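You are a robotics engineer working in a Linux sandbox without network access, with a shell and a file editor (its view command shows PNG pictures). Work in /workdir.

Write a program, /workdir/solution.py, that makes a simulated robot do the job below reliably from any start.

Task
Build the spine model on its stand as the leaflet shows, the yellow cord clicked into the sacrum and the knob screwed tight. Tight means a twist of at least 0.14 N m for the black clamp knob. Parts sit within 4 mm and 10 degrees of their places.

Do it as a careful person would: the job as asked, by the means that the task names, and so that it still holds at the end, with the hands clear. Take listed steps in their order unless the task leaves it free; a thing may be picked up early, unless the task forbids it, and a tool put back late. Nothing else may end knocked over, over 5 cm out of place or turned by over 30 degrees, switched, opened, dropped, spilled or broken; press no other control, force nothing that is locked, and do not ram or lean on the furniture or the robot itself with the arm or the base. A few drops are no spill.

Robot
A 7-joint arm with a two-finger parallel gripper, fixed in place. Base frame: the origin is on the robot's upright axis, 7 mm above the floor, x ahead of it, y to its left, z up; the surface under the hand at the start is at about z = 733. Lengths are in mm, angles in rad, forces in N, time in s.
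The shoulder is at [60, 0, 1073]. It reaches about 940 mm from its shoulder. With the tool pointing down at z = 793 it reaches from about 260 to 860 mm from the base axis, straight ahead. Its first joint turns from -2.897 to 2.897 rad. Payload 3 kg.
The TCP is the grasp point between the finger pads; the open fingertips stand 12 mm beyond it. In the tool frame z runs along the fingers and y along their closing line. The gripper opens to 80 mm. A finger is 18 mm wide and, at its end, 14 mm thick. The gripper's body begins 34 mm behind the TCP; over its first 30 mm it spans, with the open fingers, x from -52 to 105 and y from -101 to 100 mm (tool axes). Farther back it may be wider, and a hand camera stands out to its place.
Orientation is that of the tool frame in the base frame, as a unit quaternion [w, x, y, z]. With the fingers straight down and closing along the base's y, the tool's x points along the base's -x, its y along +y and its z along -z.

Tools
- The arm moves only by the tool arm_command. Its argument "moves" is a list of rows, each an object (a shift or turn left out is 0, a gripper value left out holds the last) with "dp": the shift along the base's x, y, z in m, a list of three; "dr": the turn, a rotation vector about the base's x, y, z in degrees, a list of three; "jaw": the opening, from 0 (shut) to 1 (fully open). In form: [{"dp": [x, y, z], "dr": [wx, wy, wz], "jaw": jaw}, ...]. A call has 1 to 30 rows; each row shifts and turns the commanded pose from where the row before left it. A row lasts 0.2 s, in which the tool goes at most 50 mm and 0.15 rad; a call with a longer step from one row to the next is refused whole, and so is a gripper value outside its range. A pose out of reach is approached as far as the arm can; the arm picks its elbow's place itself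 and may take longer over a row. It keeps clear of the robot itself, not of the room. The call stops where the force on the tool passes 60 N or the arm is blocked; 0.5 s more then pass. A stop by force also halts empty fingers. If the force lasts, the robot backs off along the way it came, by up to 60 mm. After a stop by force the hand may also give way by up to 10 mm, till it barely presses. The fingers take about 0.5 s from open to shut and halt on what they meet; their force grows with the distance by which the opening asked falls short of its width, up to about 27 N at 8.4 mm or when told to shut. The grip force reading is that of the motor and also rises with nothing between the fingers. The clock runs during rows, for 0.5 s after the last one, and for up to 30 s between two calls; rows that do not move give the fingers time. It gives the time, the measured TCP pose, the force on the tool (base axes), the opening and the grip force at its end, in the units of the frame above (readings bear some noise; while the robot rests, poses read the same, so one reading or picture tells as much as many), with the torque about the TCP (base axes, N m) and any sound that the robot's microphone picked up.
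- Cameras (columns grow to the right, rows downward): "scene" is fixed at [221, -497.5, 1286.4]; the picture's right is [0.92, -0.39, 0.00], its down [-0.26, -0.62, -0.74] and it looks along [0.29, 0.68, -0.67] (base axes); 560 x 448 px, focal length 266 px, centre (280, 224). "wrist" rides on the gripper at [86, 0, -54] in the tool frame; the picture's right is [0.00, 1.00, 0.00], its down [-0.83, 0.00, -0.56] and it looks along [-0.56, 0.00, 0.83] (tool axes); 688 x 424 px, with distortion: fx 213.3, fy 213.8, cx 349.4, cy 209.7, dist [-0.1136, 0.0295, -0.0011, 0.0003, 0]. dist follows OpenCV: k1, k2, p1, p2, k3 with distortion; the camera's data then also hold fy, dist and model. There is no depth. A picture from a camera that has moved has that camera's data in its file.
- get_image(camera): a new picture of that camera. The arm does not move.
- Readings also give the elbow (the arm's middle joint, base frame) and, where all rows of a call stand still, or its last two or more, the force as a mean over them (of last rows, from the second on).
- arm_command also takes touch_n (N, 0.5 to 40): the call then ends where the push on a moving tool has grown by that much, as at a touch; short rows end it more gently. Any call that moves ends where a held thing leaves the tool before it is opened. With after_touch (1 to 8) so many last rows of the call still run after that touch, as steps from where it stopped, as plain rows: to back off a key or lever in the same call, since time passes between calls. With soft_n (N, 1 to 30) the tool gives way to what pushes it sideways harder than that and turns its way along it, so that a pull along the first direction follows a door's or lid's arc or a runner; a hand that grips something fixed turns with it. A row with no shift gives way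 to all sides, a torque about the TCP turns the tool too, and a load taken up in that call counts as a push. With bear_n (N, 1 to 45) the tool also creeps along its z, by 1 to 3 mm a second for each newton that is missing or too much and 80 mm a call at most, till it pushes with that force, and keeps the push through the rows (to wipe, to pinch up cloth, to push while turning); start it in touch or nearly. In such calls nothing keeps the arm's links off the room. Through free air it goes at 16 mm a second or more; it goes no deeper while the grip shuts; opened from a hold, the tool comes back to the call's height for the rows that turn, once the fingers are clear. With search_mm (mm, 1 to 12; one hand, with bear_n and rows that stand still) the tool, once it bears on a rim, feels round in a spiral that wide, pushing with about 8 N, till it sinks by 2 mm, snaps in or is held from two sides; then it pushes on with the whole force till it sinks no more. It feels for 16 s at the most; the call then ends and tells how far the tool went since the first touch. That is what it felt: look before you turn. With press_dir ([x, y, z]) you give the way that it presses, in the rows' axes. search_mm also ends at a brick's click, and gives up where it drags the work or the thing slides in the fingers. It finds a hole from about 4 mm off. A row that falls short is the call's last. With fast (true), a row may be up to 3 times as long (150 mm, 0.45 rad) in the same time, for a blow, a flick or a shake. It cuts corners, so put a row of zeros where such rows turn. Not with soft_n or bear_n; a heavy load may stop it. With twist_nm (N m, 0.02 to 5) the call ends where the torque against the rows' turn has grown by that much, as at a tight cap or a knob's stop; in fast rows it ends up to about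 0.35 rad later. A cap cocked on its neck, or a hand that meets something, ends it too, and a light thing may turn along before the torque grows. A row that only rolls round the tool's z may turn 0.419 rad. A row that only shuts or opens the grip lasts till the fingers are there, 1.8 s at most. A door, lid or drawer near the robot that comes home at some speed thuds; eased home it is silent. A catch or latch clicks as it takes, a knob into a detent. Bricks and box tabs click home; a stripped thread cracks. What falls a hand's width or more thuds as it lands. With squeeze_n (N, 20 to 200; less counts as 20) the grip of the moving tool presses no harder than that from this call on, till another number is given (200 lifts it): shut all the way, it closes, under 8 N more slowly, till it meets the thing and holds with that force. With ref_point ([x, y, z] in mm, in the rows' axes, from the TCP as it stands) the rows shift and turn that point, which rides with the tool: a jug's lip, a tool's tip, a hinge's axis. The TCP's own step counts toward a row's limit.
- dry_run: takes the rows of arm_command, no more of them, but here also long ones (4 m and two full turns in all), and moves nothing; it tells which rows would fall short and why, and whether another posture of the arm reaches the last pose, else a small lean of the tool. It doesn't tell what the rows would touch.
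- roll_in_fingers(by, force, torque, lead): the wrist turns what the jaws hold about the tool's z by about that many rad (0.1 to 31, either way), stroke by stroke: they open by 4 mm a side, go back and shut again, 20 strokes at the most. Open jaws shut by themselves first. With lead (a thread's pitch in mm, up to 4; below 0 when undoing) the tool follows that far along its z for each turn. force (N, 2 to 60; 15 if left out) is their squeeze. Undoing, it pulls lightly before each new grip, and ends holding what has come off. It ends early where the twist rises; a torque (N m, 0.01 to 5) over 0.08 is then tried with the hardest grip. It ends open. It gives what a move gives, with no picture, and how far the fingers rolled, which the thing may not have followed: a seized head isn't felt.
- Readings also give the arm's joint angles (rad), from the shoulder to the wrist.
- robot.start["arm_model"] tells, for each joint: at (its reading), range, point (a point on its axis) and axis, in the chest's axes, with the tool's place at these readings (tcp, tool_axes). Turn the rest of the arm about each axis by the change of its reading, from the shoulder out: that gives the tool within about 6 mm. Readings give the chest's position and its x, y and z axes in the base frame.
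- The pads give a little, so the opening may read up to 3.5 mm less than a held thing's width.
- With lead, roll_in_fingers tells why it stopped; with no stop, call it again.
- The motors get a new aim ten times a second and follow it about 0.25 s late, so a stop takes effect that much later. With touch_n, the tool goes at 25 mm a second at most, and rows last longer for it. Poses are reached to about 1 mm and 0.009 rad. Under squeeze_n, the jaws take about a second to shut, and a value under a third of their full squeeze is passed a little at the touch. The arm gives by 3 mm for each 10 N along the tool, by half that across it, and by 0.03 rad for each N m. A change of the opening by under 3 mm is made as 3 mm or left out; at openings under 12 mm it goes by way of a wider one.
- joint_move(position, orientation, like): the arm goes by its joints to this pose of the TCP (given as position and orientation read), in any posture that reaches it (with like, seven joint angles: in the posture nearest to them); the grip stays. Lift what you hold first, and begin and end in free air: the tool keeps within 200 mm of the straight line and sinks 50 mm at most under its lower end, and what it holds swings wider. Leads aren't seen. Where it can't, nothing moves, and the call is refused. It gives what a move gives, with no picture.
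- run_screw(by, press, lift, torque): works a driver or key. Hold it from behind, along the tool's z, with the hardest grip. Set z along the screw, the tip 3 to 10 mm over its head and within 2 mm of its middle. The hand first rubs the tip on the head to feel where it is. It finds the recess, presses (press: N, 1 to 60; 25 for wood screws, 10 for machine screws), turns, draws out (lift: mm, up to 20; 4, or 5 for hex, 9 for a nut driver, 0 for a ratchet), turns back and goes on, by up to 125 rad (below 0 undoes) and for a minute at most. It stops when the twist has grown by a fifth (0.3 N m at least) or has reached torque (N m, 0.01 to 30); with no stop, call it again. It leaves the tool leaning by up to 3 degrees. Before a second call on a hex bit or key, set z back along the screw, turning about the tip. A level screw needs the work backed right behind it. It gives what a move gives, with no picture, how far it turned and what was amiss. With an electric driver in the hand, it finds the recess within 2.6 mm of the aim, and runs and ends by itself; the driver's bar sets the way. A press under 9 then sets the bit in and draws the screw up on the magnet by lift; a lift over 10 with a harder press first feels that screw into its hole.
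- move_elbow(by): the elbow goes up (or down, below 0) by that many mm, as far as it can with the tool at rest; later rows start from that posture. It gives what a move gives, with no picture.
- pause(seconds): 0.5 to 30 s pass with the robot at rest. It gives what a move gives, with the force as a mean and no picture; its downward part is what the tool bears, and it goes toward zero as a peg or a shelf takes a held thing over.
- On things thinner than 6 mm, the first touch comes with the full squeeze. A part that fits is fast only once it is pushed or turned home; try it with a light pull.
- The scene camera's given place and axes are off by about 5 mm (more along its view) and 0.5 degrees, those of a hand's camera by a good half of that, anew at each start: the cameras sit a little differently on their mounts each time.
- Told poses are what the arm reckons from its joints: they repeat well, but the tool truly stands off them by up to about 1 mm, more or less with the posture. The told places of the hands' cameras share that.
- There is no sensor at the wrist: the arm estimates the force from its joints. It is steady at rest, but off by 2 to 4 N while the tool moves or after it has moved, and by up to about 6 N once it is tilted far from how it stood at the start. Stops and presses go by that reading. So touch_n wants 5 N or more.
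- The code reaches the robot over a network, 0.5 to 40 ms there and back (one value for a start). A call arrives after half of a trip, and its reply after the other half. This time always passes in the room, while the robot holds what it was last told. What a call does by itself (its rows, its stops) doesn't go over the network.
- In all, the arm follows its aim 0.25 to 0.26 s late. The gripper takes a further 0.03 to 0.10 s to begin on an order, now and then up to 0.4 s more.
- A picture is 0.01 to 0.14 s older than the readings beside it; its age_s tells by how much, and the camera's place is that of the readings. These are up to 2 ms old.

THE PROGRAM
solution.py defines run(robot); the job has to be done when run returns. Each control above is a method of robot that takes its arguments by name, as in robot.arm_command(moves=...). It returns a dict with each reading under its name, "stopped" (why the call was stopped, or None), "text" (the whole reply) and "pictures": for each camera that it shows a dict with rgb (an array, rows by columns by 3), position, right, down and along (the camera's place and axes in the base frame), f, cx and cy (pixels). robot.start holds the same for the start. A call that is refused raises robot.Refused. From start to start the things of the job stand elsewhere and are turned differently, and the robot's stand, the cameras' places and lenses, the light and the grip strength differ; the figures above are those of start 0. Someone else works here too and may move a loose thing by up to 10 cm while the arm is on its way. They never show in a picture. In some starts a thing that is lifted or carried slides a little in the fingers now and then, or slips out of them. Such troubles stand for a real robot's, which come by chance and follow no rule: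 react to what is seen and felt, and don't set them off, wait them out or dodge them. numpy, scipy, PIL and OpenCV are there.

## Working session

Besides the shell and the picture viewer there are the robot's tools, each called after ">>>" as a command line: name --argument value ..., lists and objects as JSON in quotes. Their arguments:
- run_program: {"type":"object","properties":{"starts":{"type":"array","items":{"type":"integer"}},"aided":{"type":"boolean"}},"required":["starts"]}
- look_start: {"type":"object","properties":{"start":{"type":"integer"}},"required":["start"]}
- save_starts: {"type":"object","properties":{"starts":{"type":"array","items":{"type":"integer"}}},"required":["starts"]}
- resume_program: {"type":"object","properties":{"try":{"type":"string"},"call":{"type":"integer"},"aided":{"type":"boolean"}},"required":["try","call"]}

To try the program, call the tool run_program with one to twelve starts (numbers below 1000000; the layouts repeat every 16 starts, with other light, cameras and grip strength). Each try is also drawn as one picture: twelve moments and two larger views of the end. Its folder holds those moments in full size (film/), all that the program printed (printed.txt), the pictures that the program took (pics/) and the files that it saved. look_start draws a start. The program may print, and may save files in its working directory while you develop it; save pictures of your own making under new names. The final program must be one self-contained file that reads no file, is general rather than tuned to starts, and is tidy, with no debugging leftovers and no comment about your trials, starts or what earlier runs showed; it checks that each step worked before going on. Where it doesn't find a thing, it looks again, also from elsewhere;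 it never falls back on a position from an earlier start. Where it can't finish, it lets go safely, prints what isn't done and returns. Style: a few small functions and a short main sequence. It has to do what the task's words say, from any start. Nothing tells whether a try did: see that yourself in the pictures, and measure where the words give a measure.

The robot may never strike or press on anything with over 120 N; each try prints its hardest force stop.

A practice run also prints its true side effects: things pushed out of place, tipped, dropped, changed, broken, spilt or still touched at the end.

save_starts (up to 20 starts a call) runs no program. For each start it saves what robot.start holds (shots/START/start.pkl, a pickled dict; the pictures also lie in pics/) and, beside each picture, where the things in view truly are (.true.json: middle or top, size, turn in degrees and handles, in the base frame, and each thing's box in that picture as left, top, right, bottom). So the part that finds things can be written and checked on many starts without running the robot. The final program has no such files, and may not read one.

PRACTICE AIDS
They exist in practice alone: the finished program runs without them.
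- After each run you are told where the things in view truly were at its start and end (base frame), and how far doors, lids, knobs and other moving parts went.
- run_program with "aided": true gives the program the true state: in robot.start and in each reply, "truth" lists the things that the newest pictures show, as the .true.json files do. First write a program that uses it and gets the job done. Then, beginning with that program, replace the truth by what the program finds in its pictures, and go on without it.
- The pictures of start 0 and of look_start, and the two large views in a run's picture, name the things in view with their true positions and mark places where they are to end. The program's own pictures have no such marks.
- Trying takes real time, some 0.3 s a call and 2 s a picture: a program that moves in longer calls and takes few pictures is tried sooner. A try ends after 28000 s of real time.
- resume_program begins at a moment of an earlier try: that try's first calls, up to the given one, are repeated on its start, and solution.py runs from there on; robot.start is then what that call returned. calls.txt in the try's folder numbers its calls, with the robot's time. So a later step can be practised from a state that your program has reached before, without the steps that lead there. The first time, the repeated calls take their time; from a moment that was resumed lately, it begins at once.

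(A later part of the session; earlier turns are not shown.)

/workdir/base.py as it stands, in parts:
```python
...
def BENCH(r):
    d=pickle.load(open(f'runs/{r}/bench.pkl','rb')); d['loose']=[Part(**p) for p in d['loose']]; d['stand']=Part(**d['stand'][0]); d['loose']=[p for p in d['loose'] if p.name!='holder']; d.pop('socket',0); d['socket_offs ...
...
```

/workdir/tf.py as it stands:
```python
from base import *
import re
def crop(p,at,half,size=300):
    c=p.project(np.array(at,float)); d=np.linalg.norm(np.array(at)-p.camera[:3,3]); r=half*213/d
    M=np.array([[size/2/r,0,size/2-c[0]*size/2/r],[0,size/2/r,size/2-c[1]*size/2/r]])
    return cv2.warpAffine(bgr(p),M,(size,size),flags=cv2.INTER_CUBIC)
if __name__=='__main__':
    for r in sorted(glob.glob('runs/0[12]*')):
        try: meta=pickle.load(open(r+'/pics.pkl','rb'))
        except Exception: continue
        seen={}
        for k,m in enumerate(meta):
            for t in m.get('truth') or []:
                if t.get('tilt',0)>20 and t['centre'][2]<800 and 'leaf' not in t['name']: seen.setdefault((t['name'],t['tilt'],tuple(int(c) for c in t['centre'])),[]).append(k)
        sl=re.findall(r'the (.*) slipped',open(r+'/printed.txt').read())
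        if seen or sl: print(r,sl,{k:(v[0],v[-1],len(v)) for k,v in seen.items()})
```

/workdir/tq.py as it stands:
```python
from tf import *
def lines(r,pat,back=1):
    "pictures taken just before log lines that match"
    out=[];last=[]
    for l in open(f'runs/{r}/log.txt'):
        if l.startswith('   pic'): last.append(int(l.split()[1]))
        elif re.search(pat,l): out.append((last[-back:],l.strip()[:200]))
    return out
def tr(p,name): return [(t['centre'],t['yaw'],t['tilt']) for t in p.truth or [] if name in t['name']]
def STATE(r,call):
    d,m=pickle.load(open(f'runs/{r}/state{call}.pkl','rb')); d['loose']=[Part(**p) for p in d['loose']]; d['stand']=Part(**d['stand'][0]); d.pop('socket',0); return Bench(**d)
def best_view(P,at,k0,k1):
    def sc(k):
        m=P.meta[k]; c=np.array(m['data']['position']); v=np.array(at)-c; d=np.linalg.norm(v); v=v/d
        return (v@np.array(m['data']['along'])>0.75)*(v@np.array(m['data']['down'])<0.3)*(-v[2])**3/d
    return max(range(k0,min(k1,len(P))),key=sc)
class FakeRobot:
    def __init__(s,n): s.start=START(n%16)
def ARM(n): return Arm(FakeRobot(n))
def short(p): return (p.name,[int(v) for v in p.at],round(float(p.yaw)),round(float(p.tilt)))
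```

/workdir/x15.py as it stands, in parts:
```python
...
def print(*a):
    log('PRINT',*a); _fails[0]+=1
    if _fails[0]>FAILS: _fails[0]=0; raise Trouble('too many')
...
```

>>> run_program --starts '[101,102,103,104,105,106,107,108,109,110,113,114]' --aided true

```text
start 101: the program ran to its end; ended at 1333 s after 1002 calls; force stops 0; side effects: none; picture: runs/046_start101/film.png
truly, at the start (base frame, mm): model stand middle [710.0, -41.0, 896.0], turned -68.0 degrees; model sacrum middle [594.0, 190.0, 768.0], turned 97.0 degrees; grey spinal disc middle [571.0, -495.0, 747.0], turned 128.0 degrees; red tipped vertebra middle [699.0, 441.0, 758.0], turned 87.0 degrees; red spinal disc middle [520.0, -139.0, 747.0], turned -175.0 degrees; orange tipped vertebra middle [462.0, 213.0, 758.0], turned 41.0 degrees; grey spinal disc middle [408.0, -152.0, 747.0], turned -171.0 degrees; green tipped vertebra middle [724.0, 281.0, 758.0], turned -148.0 degrees; grey spinal disc middle [467.0, -215.0, 747.0], turned -141.0 degrees; blue tipped vertebra middle [639.0, -218.0, 758.0], turned -60.0 degrees; grey spinal disc middle [667.0, -438.0, 747.0], turned 15.0 degrees; purple tipped vertebra middle [777.0, 154.0, 758.0], turned -94.0 degrees; grey spinal disc middle [835.0, -413.0, 747.0], turned 122.0 degrees; black tipped vertebra middle [446.0, 19.0, 758.0], turned -14.0 degrees; yellow spinal cord rod middle [749.0, -282.0, 875.0], turned 5.0 degrees; black clamp knob middle [690.0, -350.0, 751.0], turned -65.0 degrees
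truly, at the end (base frame, mm): model stand middle [708.0, -42.0, 896.0], turned -68.0 degrees; model sacrum middle [711.0, -41.0, 784.0], turned -69.0 degrees; red tipped vertebra middle [721.0, -36.0, 837.0], turned -67.0 degrees; orange tipped vertebra middle [721.0, -37.0, 875.0], turned -71.0 degrees; grey spinal disc middle [698.0, -46.0, 1005.0], turned 110.0 degrees; green tipped vertebra middle [721.0, -36.0, 913.0], turned -67.0 degrees; grey spinal disc middle [699.0, -45.0, 967.0], turned 112.0 degrees; blue tipped vertebra middle [720.0, -35.0, 951.0], turned -64.0 degrees; purple tipped vertebra middle [721.0, -36.0, 988.0], turned -67.0 degrees; grey spinal disc middle [699.0, -46.0, 929.0], turned -69.0 degrees; black tipped vertebra middle [722.0, -36.0, 1026.0], turned -68.0 degrees; yellow spinal cord rod middle [726.0, -35.0, 902.0], turned -62.0 degrees; black clamp knob middle [698.0, -45.0, 1047.0], turned -164.0 degrees
The spine model is built.

start 102: the program ran to its end; ended at 1573 s after 1138 calls; force stops 0; side effects: none; picture: runs/046_start102/film.png
truly, at the start (base frame, mm): model stand middle [645.0, 175.0, 889.0], turned 171.0 degrees; model sacrum middle [441.0, 241.0, 765.0], turned 12.0 degrees; grey spinal disc middle [494.0, 100.0, 745.0], turned 21.0 degrees; red tipped vertebra middle [433.0, 390.0, 756.0], turned 130.0 degrees; red spinal disc middle [702.0, 24.0, 745.0], turned -117.0 degrees; orange tipped vertebra middle [783.0, 305.0, 756.0], turned -85.0 degrees; grey spinal disc middle [404.0, -86.0, 745.0], turned -98.0 degrees; green tipped vertebra middle [638.0, 332.0, 756.0], turned 7.0 degrees; grey spinal disc middle [373.0, 128.0, 745.0], turned 80.0 degrees; blue tipped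 vertebra middle [811.0, -34.0, 756.0], turned -139.0 degrees; grey spinal disc middle [703.0, -157.0, 745.0], turned 126.0 degrees; purple tipped vertebra middle [570.0, 661.0, 756.0], turned 3.0 degrees; grey spinal disc middle [605.0, -172.0, 745.0], turned -58.0 degrees; black tipped vertebra middle [691.0, 497.0, 756.0], turned 21.0 degrees; yellow spinal cord rod middle [687.0, -95.0, 869.0], turned -9.0 degrees; black clamp knob middle [569.0, -98.0, 749.0], turned 34.0 degrees
truly, at the end (base frame, mm): model stand middle [645.0, 162.0, 889.0], turned 167.0 degrees; model sacrum middle [645.0, 159.0, 782.0], turned 166.0 degrees; grey spinal disc middle [648.0, 172.0, 921.0], turned 172.0 degrees; red tipped vertebra middle [643.0, 150.0, 833.0], turned 168.0 degrees; orange tipped vertebra middle [643.0, 149.0, 869.0], turned 168.0 degrees; grey spinal disc middle [647.0, 172.0, 957.0], turned -7.0 degrees; green tipped vertebra middle [642.0, 149.0, 905.0], turned 167.0 degrees; grey spinal disc middle [647.0, 172.0, 994.0], turned 168.0 degrees; blue tipped vertebra middle [643.0, 150.0, 942.0], turned 171.0 degrees; purple tipped vertebra middle [642.0, 150.0, 978.0], turned 167.0 degrees; black tipped vertebra middle [640.0, 150.0, 1014.0], turned 163.0 degrees; yellow spinal cord rod middle [641.0, 144.0, 895.0], turned 158.0 degrees; black clamp knob middle [648.0, 172.0, 1035.0], turned 86.0 degrees
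Looking again: the disc that was looked at has been moved.
The spine model is built.

start 103: the program ran to its end; ended at 1417 s after 1077 calls; force stops 0; side effects: none; picture: runs/046_start103/film.png
truly, at the start (base frame, mm): model stand middle [669.0, -71.0, 907.0], turned 98.0 degrees; model sacrum middle [495.0, 12.0, 775.0], turned 90.0 degrees; grey spinal disc middle [721.0, -233.0, 754.0], turned 29.0 degrees; red tipped vertebra middle [745.0, 399.0, 765.0], turned 132.0 degrees; red spinal disc middle [599.0, -232.0, 754.0], turned -77.0 degrees; orange tipped vertebra middle [467.0, 169.0, 765.0], turned 139.0 degrees; grey spinal disc middle [782.0, -328.0, 754.0], turned 167.0 degrees; green tipped vertebra middle [618.0, 132.0, 765.0], turned -45.0 degrees; grey spinal disc middle [827.0, -147.0, 754.0], turned 47.0 degrees; blue tipped vertebra middle [582.0, -486.0, 765.0], turned 146.0 degrees; grey spinal disc middle [590.0, -362.0, 754.0], turned 83.0 degrees; purple tipped vertebra middle [509.0, 356.0, 765.0], turned 19.0 degrees; grey spinal disc middle [472.0, -136.0, 754.0], turned 134.0 degrees; black tipped vertebra middle [764.0, 229.0, 765.0], turned -43.0 degrees; yellow spinal cord rod middle [716.0, -356.0, 886.0], turned -1.0 degrees; black clamp knob middle [697.0, -495.0, 758.0], turned -171.0 degrees
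truly, at the end (base frame, mm): model stand middle [627.0, -66.0, 907.0], turned 98.0 degrees; model sacrum middle [625.0, -67.0, 793.0], turned 98.0 degrees; grey spinal disc middle [638.0, -65.0, 903.0], turned 97.0 degrees; red tipped vertebra middle [614.0, -67.0, 847.0], turned 94.0 degrees; orange tipped vertebra middle [614.0, -71.0, 886.0], turned 106.0 degrees; grey spinal disc middle [638.0, -65.0, 981.0], turned 99.0 degrees; green tipped vertebra middle [613.0, -68.0, 925.0], turned 97.0 degrees; blue tipped vertebra middle [613.0, -70.0, 964.0], turned 102.0 degrees; grey spinal disc middle [637.0, -65.0, 942.0], turned -84.0 degrees; purple tipped vertebra middle [613.0, -68.0, 1003.0], turned 98.0 degrees; grey spinal disc middle [637.0, -65.0, 1020.0], turned -82.0 degrees; black tipped vertebra middle [612.0, -69.0, 1042.0], turned 99.0 degrees; yellow spinal cord rod middle [608.0, -69.0, 914.0], turned 98.0 degrees; black clamp knob middle [638.0, -65.0, 1064.0], turned 86.0 degrees
The L5 was not straightened: the hand does not get at the stand.
The red disc was not straightened: the hand does not get at the stand.
The L4 was not straightened: the hand does not get at the stand.
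The L4 was not straightened: the hand does not get at the stand.
The L4 was not straightened: the hand does not get at the stand.
The spine model is built.

start 104: the program ran to its end; ended at 2501 s after 1612 calls; force stops 0; side effects: none; picture: runs/046_start104/film.png
truly, at the start (base frame, mm): model stand middle [620.0, -63.0, 887.0], turned 82.0 degrees; model sacrum middle [408.0, 289.0, 767.0], turned -146.0 degrees; grey spinal disc middle [561.0, -205.0, 748.0], turned 49.0 degrees; red tipped vertebra middle [618.0, 500.0, 758.0], turned -64.0 degrees; red spinal disc middle [617.0, -294.0, 748.0], turned 154.0 degrees; orange tipped vertebra middle [477.0, 139.0, 758.0], turned 172.0 degrees; grey spinal disc middle [890.0, -76.0, 748.0], turned 173.0 degrees; green tipped vertebra middle [789.0, 87.0, 758.0], turned 179.0 degrees; grey spinal disc middle [681.0, 68.0, 748.0], turned 180.0 degrees; blue tipped vertebra middle [792.0, -63.0, 758.0], turned -161.0 degrees; grey spinal disc middle [464.0, -230.0, 748.0], turned 91.0 degrees; purple tipped vertebra middle [435.0, 466.0, 758.0], turned 53.0 degrees; grey spinal disc middle [843.0, -190.0, 748.0], turned 0.0 degrees; black tipped vertebra middle [629.0, 234.0, 758.0], turned 161.0 degrees; yellow spinal cord rod middle [730.0, -253.0, 867.0], turned 3.0 degrees; black clamp knob middle [428.0, -49.0, 751.0], turned 100.0 degrees
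truly, at the end (base frame, mm): model stand middle [623.0, -66.0, 887.0], turned 83.0 degrees; model sacrum middle [621.0, -65.0, 783.0], turned 84.0 degrees; grey spinal disc middle [561.0, -205.0, 748.0], turned 49.0 degrees; red tipped vertebra middle [611.0, -65.0, 832.0], turned 86.0 degrees; orange tipped vertebra middle [611.0, -65.0, 867.0], turned 86.0 degrees; green tipped vertebra middle [611.0, -67.0, 902.0], turned 90.0 degrees; blue tipped vertebra middle [669.0, 27.0, 773.0], turned -142.0 degrees; grey spinal disc middle [464.0, -230.0, 748.0], turned 91.0 degrees; purple tipped vertebra middle [435.0, 466.0, 758.0], turned 53.0 degrees; grey spinal disc middle [633.0, -67.0, 917.0], turned 72.0 degrees; black tipped vertebra middle [629.0, 234.0, 758.0], turned 161.0 degrees; yellow spinal cord rod middle [606.0, -64.0, 892.0], turned 88.0 degrees; black clamp knob middle [428.0, -49.0, 751.0], turned 100.0 degrees
The red disc was not straightened: the hand does not get at the stand.
The red disc was not straightened: the hand does not get at the stand.
The red disc was not straightened: the hand does not get at the stand.
The L3 was not straightened: the hand does not get at the stand.
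The L3 was not straightened: the hand does not get at the stand.
The L3 was not straightened: the hand does not get at the stand.
Trying again: the grey disc slipped out of the fingers.
The grey disc was not straightened: the hand does not get at the stand.
The grey disc was not straightened: the hand does not get at the stand.
The grey disc was not straightened: the hand does not get at the stand.
The grey disc was not straightened: the hand does not get at the stand.
The grey disc was not straightened: the hand does not get at the stand.
Not done: the grey disc sits 13 degrees askew.
Trying again: the L2 slipped out of the fingers.
Trying again: the L2 was not found.
Trying again: the L2 was not found.
Trying again: the L2 was not found.
Trying again: the L2 was not found.
Trying again: the L2 was not found.
CRASH ^^^^^^^^^^^^^^^^^^^^^^^^^^^^^
  File "solution.py", line 2079, in _n
    if r['time']>2500: raise RuntimeError('too long')
                       ^^^^^^^^^^^^^^^^^^^^^^^^^^^^^^
RuntimeError: too long

start 105: the program ran to its end; ended at 1524 s after 1156 calls; force stops 0; side effects: none; picture: runs/046_start105/film.png
truly, at the start (base frame, mm): model stand middle [419.0, 332.0, 883.0], turned 34.0 degrees; model sacrum middle [567.0, 419.0, 759.0], turned -29.0 degrees; grey spinal disc middle [532.0, 151.0, 739.0], turned 39.0 degrees; red tipped vertebra middle [320.0, 760.0, 749.0], turned -44.0 degrees; red spinal disc middle [697.0, 107.0, 739.0], turned 156.0 degrees; orange tipped vertebra middle [175.0, 733.0, 749.0], turned 111.0 degrees; grey spinal disc middle [672.0, 268.0, 739.0], turned 14.0 degrees; green tipped vertebra middle [481.0, 645.0, 749.0], turned -45.0 degrees; grey spinal disc middle [558.0, 274.0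, 739.0], turned -97.0 degrees; blue tipped vertebra middle [786.0, 308.0, 749.0], turned -165.0 degrees; grey spinal disc middle [872.0, 132.0, 739.0], turned -156.0 degrees; purple tipped vertebra middle [405.0, 521.0, 749.0], turned 117.0 degrees; grey spinal disc middle [671.0, 181.0, 739.0], turned -17.0 degrees; black tipped vertebra middle [296.0, 454.0, 749.0], turned 24.0 degrees; yellow spinal cord rod middle [745.0, 239.0, 863.0], turned 33.0 degrees; black clamp knob middle [687.0, 457.0, 743.0], turned 113.0 degrees
truly, at the end (base frame, mm): model stand middle [432.0, 334.0, 883.0], turned 24.0 degrees; model sacrum middle [432.0, 337.0, 775.0], turned 24.0 degrees; grey spinal disc middle [436.0, 324.0, 989.0], turned 24.0 degrees; red tipped vertebra middle [428.0, 346.0, 827.0], turned 22.0 degrees; orange tipped vertebra middle [429.0, 347.0, 863.0], turned 21.0 degrees; green tipped vertebra middle [428.0, 347.0, 900.0], turned 21.0 degrees; blue tipped vertebra middle [427.0, 346.0, 936.0], turned 23.0 degrees; purple tipped vertebra middle [427.0, 346.0, 973.0], turned 25.0 degrees; black tipped vertebra middle [427.0, 346.0, 1009.0], turned 24.0 degrees; yellow spinal cord rod middle [425.0, 351.0, 889.0], turned 60.0 degrees; black clamp knob middle [436.0, 325.0, 1030.0], turned 39.0 degrees
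The spine model is built.

start 106: the program ran to its end; ended at 1512 s after 1140 calls; force stops 0; side effects: none; picture: runs/046_start106/film.png
truly, at the start (base frame, mm): model stand middle [475.0, 116.0, 880.0], turned 121.0 degrees; model sacrum middle [336.0, 582.0, 765.0], turned 66.0 degrees; grey spinal disc middle [795.0, 325.0, 746.0], turned -161.0 degrees; red tipped vertebra middle [556.0, 546.0, 756.0], turned 115.0 degrees; red spinal disc middle [669.0, 19.0, 746.0], turned 5.0 degrees; orange tipped vertebra middle [293.0, 330.0, 756.0], turned 87.0 degrees; grey spinal disc middle [579.0, -25.0, 746.0], turned -35.0 degrees; green tipped vertebra middle [630.0, 139.0, 756.0], turned 132.0 degrees; grey spinal disc middle [555.0, 365.0, 746.0], turned 158.0 degrees; blue tipped vertebra middle [620.0, -104.0, 756.0], turned -166.0 degrees; grey spinal disc middle [492.0, -229.0, 746.0], turned -95.0 degrees; purple tipped vertebra middle [557.0, 661.0, 756.0], turned 8.0 degrees; grey spinal disc middle [795.0, -39.0, 746.0], turned 111.0 degrees; black tipped vertebra middle [450.0, 452.0, 756.0], turned -100.0 degrees; yellow spinal cord rod middle [721.0, -33.0, 861.0], turned 11.0 degrees; black clamp knob middle [810.0, -101.0, 750.0], turned -138.0 degrees
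truly, at the end (base frame, mm): model stand middle [477.0, 116.0, 880.0], turned 121.0 degrees; model sacrum middle [475.0, 115.0, 780.0], turned 121.0 degrees; grey spinal disc middle [485.0, 120.0, 875.0], turned 121.0 degrees; red tipped vertebra middle [468.0, 109.0, 827.0], turned 124.0 degrees; red spinal disc middle [485.0, 121.0, 842.0], turned 121.0 degrees; orange tipped vertebra middle [468.0, 109.0, 861.0], turned 125.0 degrees; green tipped vertebra middle [467.0, 110.0, 894.0], turned 121.0 degrees; grey spinal disc middle [485.0, 120.0, 909.0], turned -62.0 degrees; blue tipped vertebra middle [467.0, 109.0, 928.0], turned 125.0 degrees; purple tipped vertebra middle [466.0, 109.0, 962.0], turned 122.0 degrees; black tipped vertebra middle [466.0, 110.0, 995.0], turned 121.0 degrees; yellow spinal cord rod middle [462.0, 108.0, 885.0], turned 135.0 degrees; black clamp knob middle [485.0, 121.0, 1015.0], turned -124.0 degrees
Trying again: the L5 slipped out of the fingers.
The spine model is built.

start 107: the program ran to its end; ended at 1266 s after 966 calls; force stops 0; side effects: none; picture: runs/046_start107/film.png
truly, at the start (base frame, mm): model stand middle [637.0, 114.0, 871.0], turned 172.0 degrees; model sacrum middle [643.0, 270.0, 758.0], turned -174.0 degrees; grey spinal disc middle [590.0, -181.0, 739.0], turned -158.0 degrees; red tipped vertebra middle [701.0, 579.0, 749.0], turned -170.0 degrees; red spinal disc middle [764.0, 91.0, 739.0], turned -142.0 degrees; orange tipped vertebra middle [459.0, 184.0, 749.0], turned 178.0 degrees; grey spinal disc middle [494.0, -4.0, 739.0], turned 174.0 degrees; green tipped vertebra middle [333.0, 407.0, 749.0], turned 96.0 degrees; grey spinal disc middle [604.0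, -294.0, 739.0], turned -127.0 degrees; blue tipped vertebra middle [385.0, -85.0, 749.0], turned 160.0 degrees; grey spinal disc middle [828.0, -64.0, 739.0], turned 168.0 degrees; purple tipped vertebra middle [592.0, 477.0, 749.0], turned 65.0 degrees; grey spinal disc middle [633.0, -82.0, 739.0], turned 154.0 degrees; black tipped vertebra middle [677.0, 367.0, 749.0], turned -152.0 degrees; yellow spinal cord rod middle [743.0, -140.0, 852.0], turned 5.0 degrees; black clamp knob middle [785.0, -275.0, 743.0], turned -25.0 degrees
truly, at the end (base frame, mm): model stand middle [637.0, 114.0, 871.0], turned 162.0 degrees; model sacrum middle [636.0, 112.0, 773.0], turned 160.0 degrees; red tipped vertebra middle [634.0, 103.0, 819.0], turned 164.0 degrees; red spinal disc middle [639.0, 123.0, 833.0], turned -20.0 degrees; orange tipped vertebra middle [633.0, 103.0, 852.0], turned 162.0 degrees; green tipped vertebra middle [633.0, 103.0, 885.0], turned 163.0 degrees; grey spinal disc middle [639.0, 123.0, 867.0], turned -18.0 degrees; blue tipped vertebra middle [633.0, 103.0, 919.0], turned 160.0 degrees; purple tipped vertebra middle [633.0, 103.0, 952.0], turned 159.0 degrees; black tipped vertebra middle [631.0, 102.0, 985.0], turned 158.0 degrees; yellow spinal cord rod middle [631.0, 98.0, 876.0], turned 169.0 degrees; black clamp knob middle [640.0, 123.0, 1005.0], turned -126.0 degrees
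The spine model is built.

start 108: the program ran to its end; ended at 1722 s after 957 calls; force stops 0; side effects: none; picture: runs/046_start108/film.png
truly, at the start (base frame, mm): model stand middle [642.0, -53.0, 881.0], turned -8.0 degrees; model sacrum middle [490.0, -120.0, 763.0], turned 180.0 degrees; grey spinal disc middle [663.0, -272.0, 743.0], turned 165.0 degrees; red tipped vertebra middle [705.0, 399.0, 753.0], turned 152.0 degrees; red spinal disc middle [540.0, -355.0, 743.0], turned 24.0 degrees; orange tipped vertebra middle [374.0, 371.0, 753.0], turned 54.0 degrees; grey spinal disc middle [662.0, -395.0, 743.0], turned -30.0 degrees; green tipped vertebra middle [613.0, 241.0, 753.0], turned 167.0 degrees; grey spinal disc middle [470.0, 27.0, 743.0], turned 147.0 degrees; blue tipped vertebra middle [778.0, -251.0, 753.0], turned 95.0 degrees; grey spinal disc middle [664.0, -198.0, 743.0], turned 82.0 degrees; purple tipped vertebra middle [577.0, 418.0, 753.0], turned 10.0 degrees; grey spinal disc middle [649.0, -466.0, 743.0], turned 48.0 degrees; black tipped vertebra middle [504.0, 142.0, 753.0], turned 59.0 degrees; yellow spinal cord rod middle [723.0, -294.0, 862.0], turned 7.0 degrees; black clamp knob middle [582.0, -282.0, 747.0], turned -128.0 degrees
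truly, at the end (base frame, mm): model stand middle [642.0, -53.0, 881.0], turned -8.0 degrees; model sacrum middle [643.0, -51.0, 778.0], turned -9.0 degrees; grey spinal disc middle [641.0, -63.0, 912.0], turned -11.0 degrees; red tipped vertebra middle [644.0, -42.0, 827.0], turned -9.0 degrees; red spinal disc middle [640.0, -63.0, 842.0], turned -8.0 degrees; orange tipped vertebra middle [642.0, -41.0, 862.0], turned -5.0 degrees; grey spinal disc middle [640.0, -63.0, 877.0], turned 171.0 degrees; green tipped vertebra middle [644.0, -42.0, 897.0], turned -8.0 degrees; grey spinal disc middle [641.0, -62.0, 982.0], turned 172.0 degrees; blue tipped vertebra middle [645.0, -42.0, 932.0], turned -11.0 degrees; grey spinal disc middle [641.0, -62.0, 947.0], turned 176.0 degrees; purple tipped vertebra middle [643.0, -41.0, 967.0], turned -7.0 degrees; grey spinal disc middle [640.0, -63.0, 807.0], turned -17.0 degrees; black tipped vertebra middle [633.0, 22.0, 758.0], turned 43.0 degrees; yellow spinal cord rod middle [645.0, -36.0, 887.0], turned 1.0 degrees; black clamp knob middle [582.0, -282.0, 747.0], turned -128.0 degrees
Trying again: the T12 slipped out of the fingers.
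Trying again: the T12 is out of reach.
Trying again: the T12 is out of reach.
Trying again: the T12 is out of reach.
Trying again: the T12 is out of reach.
Trying again: the T12 is out of reach.
Trying again: the T12 is out of reach.
Trying again: the T12 is out of reach.
Trying again: the T12 is out of reach.
Trying again: the T12 is out of reach.
Stopped: the T12 could not be fitted. Not done: T12, knob.

start 109: the program ran to its end; ended at 1430 s after 1092 calls; force stops 0; side effects: none; picture: runs/046_start109/film.png
truly, at the start (base frame, mm): model stand middle [649.0, 158.0, 882.0], turned -69.0 degrees; model sacrum middle [418.0, -28.0, 764.0], turned 71.0 degrees; grey spinal disc middle [518.0, 142.0, 745.0], turned 8.0 degrees; red tipped vertebra middle [601.0, 551.0, 755.0], turned -130.0 degrees; red spinal disc middle [625.0, -17.0, 745.0], turned 112.0 degrees; orange tipped vertebra middle [428.0, 114.0, 755.0], turned 85.0 degrees; grey spinal disc middle [838.0, -134.0, 745.0], turned 20.0 degrees; green tipped vertebra middle [706.0, 382.0, 755.0], turned 81.0 degrees; grey spinal disc middle [647.0, -240.0, 745.0], turned 26.0 degrees; blue tipped vertebra middle [815.0, -6.0, 755.0], turned -46.0 degrees; grey spinal disc middle [647.0, -356.0, 745.0], turned 78.0 degrees; purple tipped vertebra middle [312.0, 250.0, 755.0], turned -2.0 degrees; grey spinal disc middle [748.0, -234.0, 745.0], turned 123.0 degrees; black tipped vertebra middle [445.0, 537.0, 755.0], turned 149.0 degrees; yellow spinal cord rod middle [742.0, -123.0, 863.0], turned 12.0 degrees; black clamp knob middle [615.0, -139.0, 749.0], turned -77.0 degrees
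truly, at the end (base frame, mm): model stand middle [649.0, 158.0, 882.0], turned -69.0 degrees; model sacrum middle [651.0, 158.0, 780.0], turned -69.0 degrees; grey spinal disc middle [640.0, 155.0, 983.0], turned -145.0 degrees; red tipped vertebra middle [660.0, 162.0, 828.0], turned -69.0 degrees; orange tipped vertebra middle [660.0, 162.0, 863.0], turned -70.0 degrees; green tipped vertebra middle [661.0, 162.0, 898.0], turned -71.0 degrees; grey spinal disc middle [640.0, 155.0, 948.0], turned -78.0 degrees; blue tipped vertebra middle [662.0, 160.0, 933.0], turned -76.0 degrees; grey spinal disc middle [640.0, 154.0, 913.0], turned -72.0 degrees; purple tipped vertebra middle [662.0, 159.0, 968.0], turned -80.0 degrees; black tipped vertebra middle [649.0, 133.0, 1003.0], turned -159.0 degrees; yellow spinal cord rod middle [665.0, 164.0, 888.0], turned -56.0 degrees; black clamp knob middle [640.0, 154.0, 1022.0], turned 117.0 degrees; spine model leaflet middle [894.0, 366.0, 872.0], turned -78.0 degrees
The spine model is built.

start 110: the program ran to its end; ended at 1594 s after 1225 calls; force stops 0; side effects: none; picture: runs/046_start110/film.png
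truly, at the start (base frame, mm): model stand middle [584.0, 491.0, 896.0], turned 34.0 degrees; model sacrum middle [315.0, 530.0, 771.0], turned 32.0 degrees; grey spinal disc middle [665.0, 381.0, 750.0], turned -70.0 degrees; red tipped vertebra middle [442.0, 765.0, 761.0], turned 107.0 degrees; red spinal disc middle [617.0, -45.0, 750.0], turned -119.0 degrees; orange tipped vertebra middle [323.0, 706.0, 761.0], turned 161.0 degrees; grey spinal disc middle [838.0, 71.0, 750.0], turned -92.0 degrees; green tipped vertebra middle [740.0, 308.0, 761.0], turned -139.0 degrees; grey spinal disc middle [663.0, 107.0, 750.0], turned 25.0 degrees; blue tipped vertebra middle [621.0, 261.0, 761.0], turned -39.0 degrees; grey spinal disc middle [410.0, 293.0, 750.0], turned -32.0 degrees; purple tipped vertebra middle [341.0, 392.0, 761.0], turned -147.0 degrees; grey spinal disc middle [458.0, 219.0, 750.0], turned 74.0 degrees; black tipped vertebra middle [464.0, 582.0, 761.0], turned -116.0 degrees; yellow spinal cord rod middle [808.0, 147.0, 875.0], turned 32.0 degrees; black clamp knob middle [869.0, -93.0, 754.0], turned -72.0 degrees
truly, at the end (base frame, mm): model stand middle [594.0, 492.0, 896.0], turned 5.0 degrees; model sacrum middle [593.0, 495.0, 787.0], turned 6.0 degrees; red tipped vertebra middle [591.0, 504.0, 839.0], turned 11.0 degrees; orange tipped vertebra middle [593.0, 505.0, 876.0], turned 6.0 degrees; green tipped vertebra middle [591.0, 505.0, 913.0], turned 7.0 degrees; grey spinal disc middle [594.0, 482.0, 929.0], turned 3.0 degrees; blue tipped vertebra middle [593.0, 505.0, 950.0], turned 2.0 degrees; grey spinal disc middle [594.0, 482.0, 1002.0], turned -177.0 degrees; purple tipped vertebra middle [593.0, 505.0, 986.0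], turned 4.0 degrees; grey spinal disc middle [595.0, 482.0, 965.0], turned 6.0 degrees; black tipped vertebra middle [592.0, 506.0, 1023.0], turned 5.0 degrees; yellow spinal cord rod middle [591.0, 510.0, 902.0], turned 39.0 degrees; black clamp knob middle [595.0, 482.0, 1044.0], turned 101.0 degrees; spine model leaflet middle [753.0, 714.0, 877.0], turned -61.0 degrees
Trying again: the L2 slipped out of the fingers.
The spine model is built.

start 113: the program ran to its end; ended at 503 s after 339 calls; force stops 1, the hardest at 74 N; side effects: none; picture: runs/046_start113/film.png
truly, at the start (base frame, mm): model stand middle [691.0, -235.0, 887.0], turned -133.0 degrees; model sacrum middle [601.0, 48.0, 768.0], turned -105.0 degrees; grey spinal disc middle [476.0, -470.0, 748.0], turned 162.0 degrees; red tipped vertebra middle [736.0, 302.0, 759.0], turned -118.0 degrees; red spinal disc middle [782.0, -466.0, 748.0], turned -127.0 degrees; orange tipped vertebra middle [390.0, 54.0, 759.0], turned 176.0 degrees; grey spinal disc middle [543.0, -176.0, 748.0], turned -19.0 degrees; green tipped vertebra middle [716.0, -50.0, 759.0], turned -62.0 degrees; grey spinal disc middle [594.0, -552.0, 748.0], turned -153.0 degrees; blue tipped vertebra middle [719.0, -565.0, 759.0], turned 149.0 degrees; grey spinal disc middle [564.0, -66.0, 748.0], turned 52.0 degrees; purple tipped vertebra middle [429.0, 192.0, 759.0], turned -48.0 degrees; grey spinal disc middle [609.0, -456.0, 748.0], turned -131.0 degrees; black tipped vertebra middle [613.0, 205.0, 759.0], turned -85.0 degrees; yellow spinal cord rod middle [704.0, -413.0, 868.0], turned -1.0 degrees; black clamp knob middle [472.0, -164.0, 752.0], turned 179.0 degrees
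truly, at the end (base frame, mm): model stand middle [557.0, -528.0, 891.0], turned 44.0 degrees; model sacrum middle [560.0, -521.0, 787.0], turned 44.0 degrees; grey spinal disc middle [476.0, -470.0, 748.0], turned 162.0 degrees; red tipped vertebra middle [736.0, 302.0, 759.0], turned -118.0 degrees; red spinal disc middle [782.0, -466.0, 748.0], turned -127.0 degrees; orange tipped vertebra middle [390.0, 54.0, 759.0], turned 176.0 degrees; grey spinal disc middle [543.0, -176.0, 748.0], turned -19.0 degrees; green tipped vertebra middle [716.0, -50.0, 759.0], turned -62.0 degrees; grey spinal disc middle [567.0, -532.0, 817.0], turned 153.0 degrees; blue tipped vertebra middle [719.0, -565.0, 759.0], turned 149.0 degrees; grey spinal disc middle [521.0, -38.0, 748.0], turned 52.0 degrees; purple tipped vertebra middle [429.0, 192.0, 759.0], turned -48.0 degrees; grey spinal disc middle [609.0, -456.0, 748.0], turned -131.0 degrees; black tipped vertebra middle [613.0, 205.0, 759.0], turned -85.0 degrees; yellow spinal cord rod middle [544.0, -516.0, 897.0], turned -15.0 degrees; black clamp knob middle [472.0, -164.0, 752.0], turned 179.0 degrees
Looking again: the disc that was looked at has been moved.
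Trying again: the cord slipped out of the fingers.
Trying again: the arm was stopped on its way.
Trying again: the stand is not to be seen.
Trying again: the stand is not to be seen.
Trying again: the stand is not to be seen.
Trying again: the stand is not to be seen.
Trying again: the stand is not to be seen.
Trying again: the stand is not to be seen.
Trying again: the stand is not to be seen.
Trying again: the stand is not to be seen.
Trying again: the stand is not to be seen.
Stopped: the grey disc could not be fitted. Not done: grey disc, L5, red disc, L4, grey disc, L3, grey disc, L2, grey disc, L1, grey disc, T12, knob.

start 114: the program ran to its end; ended at 1407 s after 1067 calls; force stops 0; side effects: none; picture: runs/046_start114/film.png
truly, at the start (base frame, mm): model stand middle [621.0, 286.0, 894.0], turned -150.0 degrees; model sacrum middle [632.0, 97.0, 770.0], turned -142.0 degrees; grey spinal disc middle [888.0, 238.0, 750.0], turned -87.0 degrees; red tipped vertebra middle [498.0, 720.0, 760.0], turned -7.0 degrees; red spinal disc middle [746.0, 5.0, 750.0], turned 52.0 degrees; orange tipped vertebra middle [347.0, 293.0, 760.0], turned 154.0 degrees; grey spinal disc middle [539.0, 141.0, 750.0], turned -16.0 degrees; green tipped vertebra middle [780.0, 329.0, 760.0], turned 166.0 degrees; grey spinal disc middle [497.0, 247.0, 750.0], turned 139.0 degrees; blue tipped vertebra middle [781.0, 159.0, 760.0], turned 64.0 degrees; grey spinal disc middle [916.0, -114.0, 750.0], turned -147.0 degrees; purple tipped vertebra middle [491.0, 385.0, 760.0], turned 121.0 degrees; grey spinal disc middle [791.0, -93.0, 750.0], turned 64.0 degrees; black tipped vertebra middle [596.0, 433.0, 760.0], turned -111.0 degrees; yellow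 spinal cord rod middle [843.0, 102.0, 874.0], turned 30.0 degrees; black clamp knob middle [634.0, -108.0, 754.0], turned 164.0 degrees
truly, at the end (base frame, mm): model stand middle [621.0, 286.0, 894.0], turned -150.0 degrees; model sacrum middle [623.0, 284.0, 786.0], turned -149.0 degrees; grey spinal disc middle [616.0, 295.0, 926.0], turned 28.0 degrees; red tipped vertebra middle [628.0, 275.0, 838.0], turned -147.0 degrees; red spinal disc middle [617.0, 295.0, 853.0], turned -149.0 degrees; orange tipped vertebra middle [626.0, 275.0, 874.0], turned -154.0 degrees; grey spinal disc middle [617.0, 294.0, 963.0], turned -152.0 degrees; green tipped vertebra middle [628.0, 276.0, 911.0], turned -147.0 degrees; grey spinal disc middle [616.0, 295.0, 1000.0], turned 30.0 degrees; blue tipped vertebra middle [629.0, 275.0, 947.0], turned -147.0 degrees; grey spinal disc middle [616.0, 294.0, 890.0], turned 31.0 degrees; purple tipped vertebra middle [629.0, 274.0, 984.0], turned -150.0 degrees; black tipped vertebra middle [628.0, 274.0, 1020.0], turned -151.0 degrees; yellow spinal cord rod middle [631.0, 271.0, 900.0], turned 149.0 degrees; black clamp knob middle [616.0, 295.0, 1041.0], turned 29.0 degrees
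The spine model is built.
```

```bash
cd /workdir; cat > tb5.py <<'E'
from tq import *
def show(r,every=False):
    P=RUN(r); prev=None; print('==',r,round(BENCH(r).scale,3))
    for ks,l in lines(r,'^(stroke|tighten)'):
        T={t['name'][:7]:t for t in P.meta[ks[0]]['truth']}; row=[int(T[k]['yaw']) if k in T else None for k in ('black t',)]
        st=[t for t in P.meta[ks[0]]['truth'] if 'stand' in t['name']]; row+=[int(st[0]['yaw'])] if st else []
        if l.startswith('stroke') or row!=prev or every: print(re.sub(r"\[\('.*",'',l),'T12,stand',row,'knob',int(T['black c']['yaw']),'tips over T12',round(P.meta[ks[0]]['tool'][2,3]-12-T['black t']['centre'][2]-11*BENCH(r).scale,1))
        prev=row
for r in sys.argv[1:]: show(r)
E
python3 tb5.py 046_start109 046_start110 046_start107
```

```text
== 046_start109 0.97
stroke 0 0.23 -1.2 [-4.7, 3.4, 13.1]  T12,stand [-69, -69] knob -56 tips over T12 3.7
stroke 1 0.01 -1.6 [-4.4, -3.1, 15.6]  T12,stand [-69, -69] knob 36 tips over T12 3.3
stroke 2 0.11 -3.9 [-3.4, -0.8, 10.8]  T12,stand [-69, -69] knob 125 tips over T12 1.0
stroke 3 0.01 -3.0 [-3.7, -0.4, 11.6]  T12,stand [-69, -69] knob -143 tips over T12 1.9
stroke 4 0.07 -4.2 [-2.0, 1.0, 11.5]  T12,stand [-69, -69] knob -53 tips over T12 0.7
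stroke 5 0.26 -1.2 [-4.7, 1.3, 14.3]  T12,stand [-69, -69] knob -52 tips over T12 3.7
stroke 6 0.1 -2.6 [-3.3, -1.7, 11.6]  T12,stand [-69, -69] knob 42 tips over T12 2.3
stroke 7 0.01 -3.0 [-4.4, -2.3, 12.3]  T12,stand [-69, -69] knob 137 tips over T12 1.9
tighten 0 0.02 291.1 1.0 [0.1, -1.0, 7.3]  T12,stand [-70, -69] knob -68 tips over T12 -0.6
tighten 0 0.07 290.8 0.9 [1.1, 1.7, 8.0]  T12,stand [-73, -69] knob -78 tips over T12 -0.7
tighten 0 0.06 291.1 0.9 [0.9, 1.6, 7.5]  T12,stand [-82, -69] knob -88 tips over T12 -0.7
tighten 0 -0.03 291.1 0.9 [-0.6, 2.6, 6.8]  T12,stand [-92, -69] knob -98 tips over T12 -0.7
tighten 0 0.11 291.1 0.7 [0.5, -0.9, 7.8]  T12,stand [-103, -69] knob -108 tips over T12 -0.9
tighten 0 0.1 290.9 0.7 [1.6, -0.7, 7.1]  T12,stand [-112, -69] knob -118 tips over T12 -0.9
tighten 0 0.15 291.3 0.7 [0.4, 0.2, 6.3]  T12,stand [-123, -69] knob -128 tips over T12 -0.9
tighten 0 0.28 291.4 0.6 [-2.4, -1.2, 6.9]  T12,stand [-132, -69] knob -138 tips over T12 -1.0
stroke 8 0.08 -2.4 [-1.5, 0.7, 12.4]  T12,stand [-134, -69] knob -136 tips over T12 2.5
tighten 0 0.24 291.0 0.4 [-2.8, 0.9, 5.1]  T12,stand [-136, -69] knob 118 tips over T12 -0.6
tighten 0 0.37 291.0 0.2 [-2.7, -1.2, 5.4]  T12,stand [-141, -69] knob 117 tips over T12 -0.8
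tighten 0 0.11 290.8 0.2 [-1.6, -0.5, 5.2]  T12,stand [-148, -69] knob 117 tips over T12 -0.8
tighten 0 0.24 290.7 0.2 [-1.8, 1.3, 5.5]  T12,stand [-153, -69] knob 117 tips over T12 -0.8
tighten 0 0.32 290.7 0.2 [1.0, 1.3, 5.1]  T12,stand [-158, -69] knob 117 tips over T12 -0.8
== 046_start110 1.026
stroke 0 -0.1 -1.0 [-2.8, 0.3, 13.3]  T12,stand [34, 34] knob -129 tips over T12 5.8
stroke 1 -0.21 -0.5 [-4.2, -2.3, 12.0]  T12,stand [34, 33] knob -39 tips over T12 6.3
stroke 2 0.01 -1.4 [-2.5, -1.5, 13.0]  T12,stand [34, 33] knob 52 tips over T12 5.4
stroke 3 -0.12 -1.1 [-3.6, -1.2, 14.1]  T12,stand [34, 33] knob 141 tips over T12 5.7
stroke 4 -0.22 -0.7 [1.3, 1.8, 12.6]  T12,stand [34, 33] knob -128 tips over T12 6.1
stroke 5 -0.15 -0.6 [-3.6, -1.3, 14.1]  T12,stand [34, 33] knob -128 tips over T12 6.2
tighten 0 -0.01 32.5 2.8 [-2.8, -1.6, 13.3]  T12,stand [33, 33] knob 50 tips over T12 5.5
stroke 6 -0.03 0.4 [-3.3, -1.8, 14.8]  T12,stand [33, 33] knob -42 tips over T12 7.2
tighten 0 0.03 32.0 3.4 [-3.6, -0.1, 13.6]  T12,stand [33, 32] knob -51 tips over T12 7.1
stroke 7 -0.09 0.6 [-3.5, -2.1, 13.8]  T12,stand [33, 32] knob 51 tips over T12 7.4
tighten 0 0.03 31.8 3.4 [-1.9, 2.4, 14.7]  T12,stand [32, 32] knob 21 tips over T12 7.3
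tighten 0 0.11 31.2 3.3 [-2.1, 1.2, 13.2]  T12,stand [32, 31] knob 1 tips over T12 7.2
tighten 0 0.08 30.9 3.1 [-3.0, -0.9, 12.3]  T12,stand [31, 31] knob -79 tips over T12 7.0
tighten 0 0.12 30.8 3.0 [-1.3, 2.6, 12.6]  T12,stand [32, 31] knob -139 tips over T12 6.9
stroke 8 -0.16 0.0 [-2.5, -2.9, 14.0]  T12,stand [32, 31] knob 140 tips over T12 6.8
stroke 9 -0.13 0.2 [-3.3, -3.2, 14.5]  T12,stand [32, 31] knob -129 tips over T12 7.0
tighten 0 -0.01 30.7 3.2 [-3.5, -1.8, 13.8]  T12,stand [31, 31] knob 171 tips over T12 6.7
tighten 0 0.16 24.9 3.2 [-1.5, 0.5, 13.6]  T12,stand [26, 25] knob 121 tips over T12 6.7
tighten 0 0.4 14.6 3.1 [-1.6, -0.7, 14.2]  T12,stand [15, 15] knob 111 tips over T12 6.6
tighten 0 0.4 4.4 3.0 [-1.7, 0.1, 12.3]  T12,stand [5, 5] knob 101 tips over T12 6.5
== 046_start107 0.927
stroke 0 -0.04 -1.1 [-4.7, -0.4, 18.7]  T12,stand [171, 170] knob -126 tips over T12 5.3
stroke 1 -0.18 -0.2 [-5.5, 0.3, 18.1]  T12,stand [171, 170] knob -36 tips over T12 6.2
stroke 2 -0.03 -1.4 [-5.7, -2.7, 18.3]  T12,stand [171, 170] knob 54 tips over T12 5.0
stroke 3 0.0 -0.9 [-1.5, 3.9, 16.8]  T12,stand [170, 170] knob 143 tips over T12 5.5
stroke 4 -0.15 -0.9 [-1.8, -0.9, 17.2]  T12,stand [170, 170] knob -127 tips over T12 5.5
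stroke 5 0.03 -0.3 [-6.1, 0.6, 17.8]  T12,stand [170, 170] knob -127 tips over T12 6.1
stroke 6 -0.11 0.5 [-6.0, -2.5, 20.0]  T12,stand [166, 170] knob -38 tips over T12 6.9
tighten 0 -0.07 169.9 3.4 [-4.7, 2.2, 20.9]  T12,stand [165, 170] knob -88 tips over T12 6.8
stroke 7 -0.08 -0.1 [-5.1, -2.1, 18.7]  T12,stand [165, 170] knob 53 tips over T12 6.3
tighten 1 0.4 167.1 2.6 [-0.8, 0.1, 1.1]  T12,stand [163, 167] knob -121 tips over T12 5.4
tighten 1 0.4 162.0 2.6 [1.2, -0.4, 1.8]  T12,stand [158, 162] knob -126 tips over T12 5.4
```

```bash
cd /workdir && for s in 101 102 103 105 106 107 109 110 114; do echo -n "$s: "; grep -B3 '^tighten' runs/046_start$s/log.txt | grep -E "^   >|^tighten" | tail -12 | sed -E 's/^   > .* Mz ([-0-9.]+) .*/Mz \1/; s/^tighten ([01]) [-0-9.]+ ([-0-9.]+) ([-0-9.]+) \[.*, ([-0-9.]+)\] \[.*\], ([-0-9]+), 0\)\]$/s\1 y\2 F\4 k\5 |/' | tr '\n' ' '; echo; done; grep -i -E "twist|tight|knob" runs/046_start109/calls.txt | tail -2 | cut -c1-300; ls runs/046_start109/film | head -20 | tr '\n' ' '; python3 -c "
from tq import *
P=RUN('046_start109'); print([t for t in P.meta[-2]['truth'] if 'knob' in t['name']])"
```

```text
101: Mz -0.05 s0 y291.4 F16.7 k-128 | Mz 0.0 s0 y291.5 F18.1 k-138 | Mz 0.06 s0 y291.6 F18.8 k-148 | Mz 0.19 s0 y291.5 F16.8 k-157 | Mz -0.1 s1 y291.5 F2.1 k-164 | Mz -0.08 s1 y291.5 F3.9 k-164 | 
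102: Mz -0.01 s0 y167.4 F16.6 k122 | Mz -0.02 s0 y167.4 F19.2 k111 | Mz 0.2 s0 y167.5 F20.7 k102 | Mz 0.19 s0 y167.7 F18.5 k92 | Mz -0.09 s1 y167.2 F3.7 k86 | Mz -0.07 s1 y166.8 F1.1 k86 | 
103: Mz 0.0 s0 y98.3 F15.2 k117 | Mz 0.02 s0 y98.6 F16.3 k108 | Mz 0.25 s0 y98.4 F16.1 k98 | Mz 0.23 s0 y98.0 F14.8 k88 | Mz 0.28 s0 y98.2 F13.7 k86 | Mz -0.01 s1 y98.1 F-2.3 k86 | 
105: Mz 0.25 s0 y38.5 F17.4 k88 | Mz 0.32 s0 y38.3 F16.6 k78 | Mz 0.32 s0 y38.3 F16.1 k68 | Mz 0.47 s0 y38.4 F17.0 k58 | Mz 0.54 s0 y35.1 F17.1 k49 | Mz 0.52 s0 y25.3 F15.6 k39 | 
106: Mz 0.17 s0 y121.3 F20.5 k-87 | Mz 0.21 s0 y121.4 F21.1 k-97 | Mz 0.22 s0 y121.4 F20.5 k-107 | Mz 0.41 s0 y121.2 F19.8 k-117 | Mz 0.42 s0 y121.0 F20.1 k-124 | Mz 0.72 s0 y120.9 F18.0 k-124 | 
107: Mz -0.13 s0 y169.7 F16.5 k-88 | Mz 0.0 s0 y169.4 F16.1 k-98 | Mz 0.1 s0 y169.4 F15.9 k-108 | Mz 0.07 s0 y169.4 F14.9 k-118 | Mz 0.02 s1 y167.1 F1.1 k-121 | Mz -0.17 s1 y162.0 F1.8 k-126 | 
109: Mz 0.32 s0 y290.9 F7.8 k127 | Mz 0.38 s0 y291.0 F5.1 k118 | Mz 0.51 s0 y291.0 F5.4 k117 | Mz 0.25 s0 y290.8 F5.2 k117 | Mz 0.38 s0 y290.7 F5.5 k117 | Mz 0.46 s0 y290.7 F5.1 k117 | 
110: Mz -0.01 s0 y30.8 F15.2 k151 | Mz 0.04 s0 y30.8 F14.2 k141 | Mz 0.01 s0 y30.3 F12.7 k132 | Mz 0.03 s0 y24.9 F13.6 k121 | Mz 0.06 s0 y14.6 F14.2 k111 | Mz 0.03 s0 y4.4 F12.3 k101 | 
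114: Mz -0.08 s0 y209.6 F15.5 k77 | Mz -0.12 s0 y209.6 F15.4 k67 | Mz 0.0 s0 y209.8 F14.4 k57 | Mz 0.1 s0 y209.9 F15.2 k48 | Mz 0.3 s0 y209.6 F15.3 k38 | Mz 0.46 s0 y209.8 F15.3 k28 | 
00_0s.png 01_59s.png 02_93s.png 03_157s.png 04_220s.png 05_343s.png 06_471s.png 07_687s.png 08_807s.png 09_1001s.png 10_1172s.png 11_1430s.png [{'name': 'black clamp knob', 'centre': [640.0, 154.0, 1022.0], 'size': [27.0, 27.0, 17.0], 'yaw': 117.0, 'tilt': 0, 'foot_top_z': [1013.0, 1031.0]}]
```

```bash
cd /workdir && grep -n -B32 -A3 -m1 "stopped on its way" runs/046_start113/log.txt | grep -v "   pic" | cut -c1-210
```

```text
303-   > 240 362.4 (380) [592.3, -552.9, 758.0] F [-0.6, 0.2, 0.6] Mz -0.01 w 70.4 q [-0.77  1.15 -0.05  1.06  0.05  0.94 -2.87] 
304-   > 241 363.8 (381) [592.2, -552.9, 758.1] F [-0.4, 0.2, 0.6] Mz -0.02 w 45.1 q [-0.77  1.15 -0.05  1.06  0.05  0.94 -2.87] 
305-grip grey disc 45.1 46.26034288432995 [-0.   -0.5   5.17] 0
307-   > 243 365.6 (384) [591.9, -552.8, 818.2] F [0.8, 0.6, -1.3] Mz 0.07 w 45.1 q [-0.78  1.03 -0.04  1.13  0.04  0.99 -2.87] 
308-   > 244 367.9 (387) [592.5, -552.2, 1101.1] F [0.6, -0.5, 0.0] Mz 0.14 w 45.1 q [-0.79  0.94 -0.03  0.54  0.02  1.66 -2.85] 
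309-   > 245 372.8 (393) [684.6, -228.8, 1101.2] F [1.0, 0.3, -2.6] Mz 0.12 w 42.9 q [ 0.24  0.44 -0.74  1.51  0.3   1.31  0.23] 
310-   > 246 373.5 (394) [683.4, -229.7, 1067.1] F [-0.4, 0.1, -0.7] Mz 0.06 w 42.9 q [ 0.24  0.45 -0.72  1.58  0.31  1.22  0.22] 
312-stand [-1.03  1.08] -0.1 0.95
313-   > 248 374.3 (395) [683.2, -228.7, 1049.8] F [0.2, -1.2, 0.0] Mz 0.08 w 42.9 q [ 0.24  0.47 -0.71  1.61  0.33  1.19  0.21] 
314-   > 249 375.0 (396) [684.3, -228.5, 1049.4] F [0.0, -1.6, -0.4] Mz 0.06 w 42.9 q [ 0.23  0.47 -0.71  1.6   0.33  1.2   0.21] 
315-   > 250 375.7 (397) [684.2, -229.4, 1050.7] F [0.4, -1.6, 0.4] Mz 0.05 w 42.9 q [ 0.23  0.47 -0.71  1.6   0.33  1.2   0.21] 
316-   > 251 376.5 (398) [682.9, -228.7, 1050.7] F [-0.6, 0.2, 0.7] Mz 0.26 w 42.9 q [ 0.24  0.46 -0.71  1.61  0.33  1.19  0.21] 
317-   > 252 377.2 (399) [684.1, -228.6, 1050.4] F [-0.6, -0.6, 0.4] Mz 0.21 w 42.9 q [ 0.23  0.47 -0.71  1.6   0.33  1.2   0.21] 
318-   > 253 378.1 (400) [683.6, -229.1, 1050.6] F [-0.3, -0.6, -0.6] Mz 0.07 w 42.9 q [ 0.23  0.47 -0.71  1.6   0.33  1.2   0.21] 
319-   > 254 383.2 (406) [683.1, -229.4, 1006.6] F [1.4, -0.6, 0.9] Mz 0.21 w 42.9 q [ 0.24  0.51 -0.71  1.66  0.38  1.11  0.18] 
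320-feed grey disc 0.0 [1.4, -0.6, 0.9] False
321-   > 255 387.4 (413) [678.9, -225.1, 1004.3] F [-1.9, -0.3, 0.6] Mz 0.22 w 5.4 q [ 0.75  0.6  -1.08  2.27  0.18 -0.22  0.54] {'stopped in row 18': 'the held thing left the tool; the commanded pose is now th
322-   > 256 388.4 (415) [678.9, -225.1, 1004.6] F [-3.2, 0.9, -0.2] Mz 0.3 w 5.8 q [ 0.74  0.56 -1.07  2.26  0.16 -0.16  0.52] 
323-model [ True] [ 0.43  0.93 -0.71  2.15  0.21 -0.43  0.68] 10.780218124389648
324-   > 257 389.5 (417) [678.9, -225.1, 1004.6] F [-2.2, 0.8, 0.5] Mz 0.27 w 5.8 q [ 0.74  0.56 -1.07  2.26  0.16 -0.15  0.52] {'stopped in row 3': 'the force on the tool changed by as much as was asked; the c
325-feed grey disc 180.2 [-2.2, 0.8, 0.5] True
326-   > 258 390.3 (418) [678.9, -225.1, 1004.6] F [-1.3, 0.5, 3.7] Mz 0.17 w 5.8 q [ 0.74  0.56 -1.07  2.26  0.16 -0.15  0.52] 
327-   > 259 394.2 (424) [682.2, -227.4, 1008.8] F [-6.3, 3.8, 3.8] Mz 0.05 w 5.8 q [ 0.23  0.49 -0.69  1.68  0.34  1.09  0.19] 
328-   > 260 397.1 (429) [684.0, -229.5, 1061.5] F [2.2, -2.1, -30.3] Mz 0.1 w 5.8 q [ 0.22  0.45 -0.7   1.59  0.31  1.21  0.23] 
329-   > 261 398.9 (433) [476.0, -153.4, 1101.5] F [0.0, 3.0, -29.7] Mz 0.15 w 5.8 q [ 0.37 -0.42 -0.65  2.33 -0.27  1.18  0.63] {'heard': 'thud'}
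330-   > 262 405.1 (454) [550.8, -509.0, 1101.0] F [0.7, -0.1, -29.8] Mz 0.13 w 5.8 q [-0.78  0.51 -0.03  1.27  0.02  1.36 -2.86] 
331-   > 263 406.7 (459) [571.0, -546.2, 1013.6] F [-1.5, 0.3, -18.5] Mz 0.27 w 5.8 q [-0.81  0.67 -0.02  1.24  0.03  1.18 -2.88] {'stops so far': '1, the hardest at 74 N', 'stopped in row 6': 'the force on the
332-   > 264 407.8 (463) [571.1, -546.7, 1013.6] F [-0.5, 1.1, -21.8] Mz 0.18 w 5.8 q [-0.81  0.68 -0.02  1.24  0.03  1.19 -2.88] {'stops so far': '1, the hardest at 74 N', 'stopped in row 3': 'the force on the
333-   > 265 409.9 (466) [571.3, -547.4, 1009.8] F [-0.3, -0.6, -0.2] Mz 0.2 w 57.3 q [-0.81  0.68 -0.02  1.24  0.03  1.18 -2.88] {'stops so far': '1, the hardest at 74 N'}
334-   > 266 411.6 (467) [570.9, -545.8, 1069.4] F [-0.2, -0.3, -0.5] Mz 0.06 w 57.3 q [-0.81  0.66 -0.01  1.13  0.02  1.31 -2.88] {'stops so far': '1, the hardest at 74 N'}
335:TROUBLE the arm was stopped on its way
336-STEP 2 call 266
337-inspect grey disc
338-   > 267 414.0 (469) [645.8, -215.4, 1051.4] F [0.0, -0.7, -1.7] Mz 0.01 w 57.3 q [-0.56  0.25  0.23  1.79 -0.07  1.11 -3.1 ] {'stops so far': '1, the hardest at 74 N'}
```

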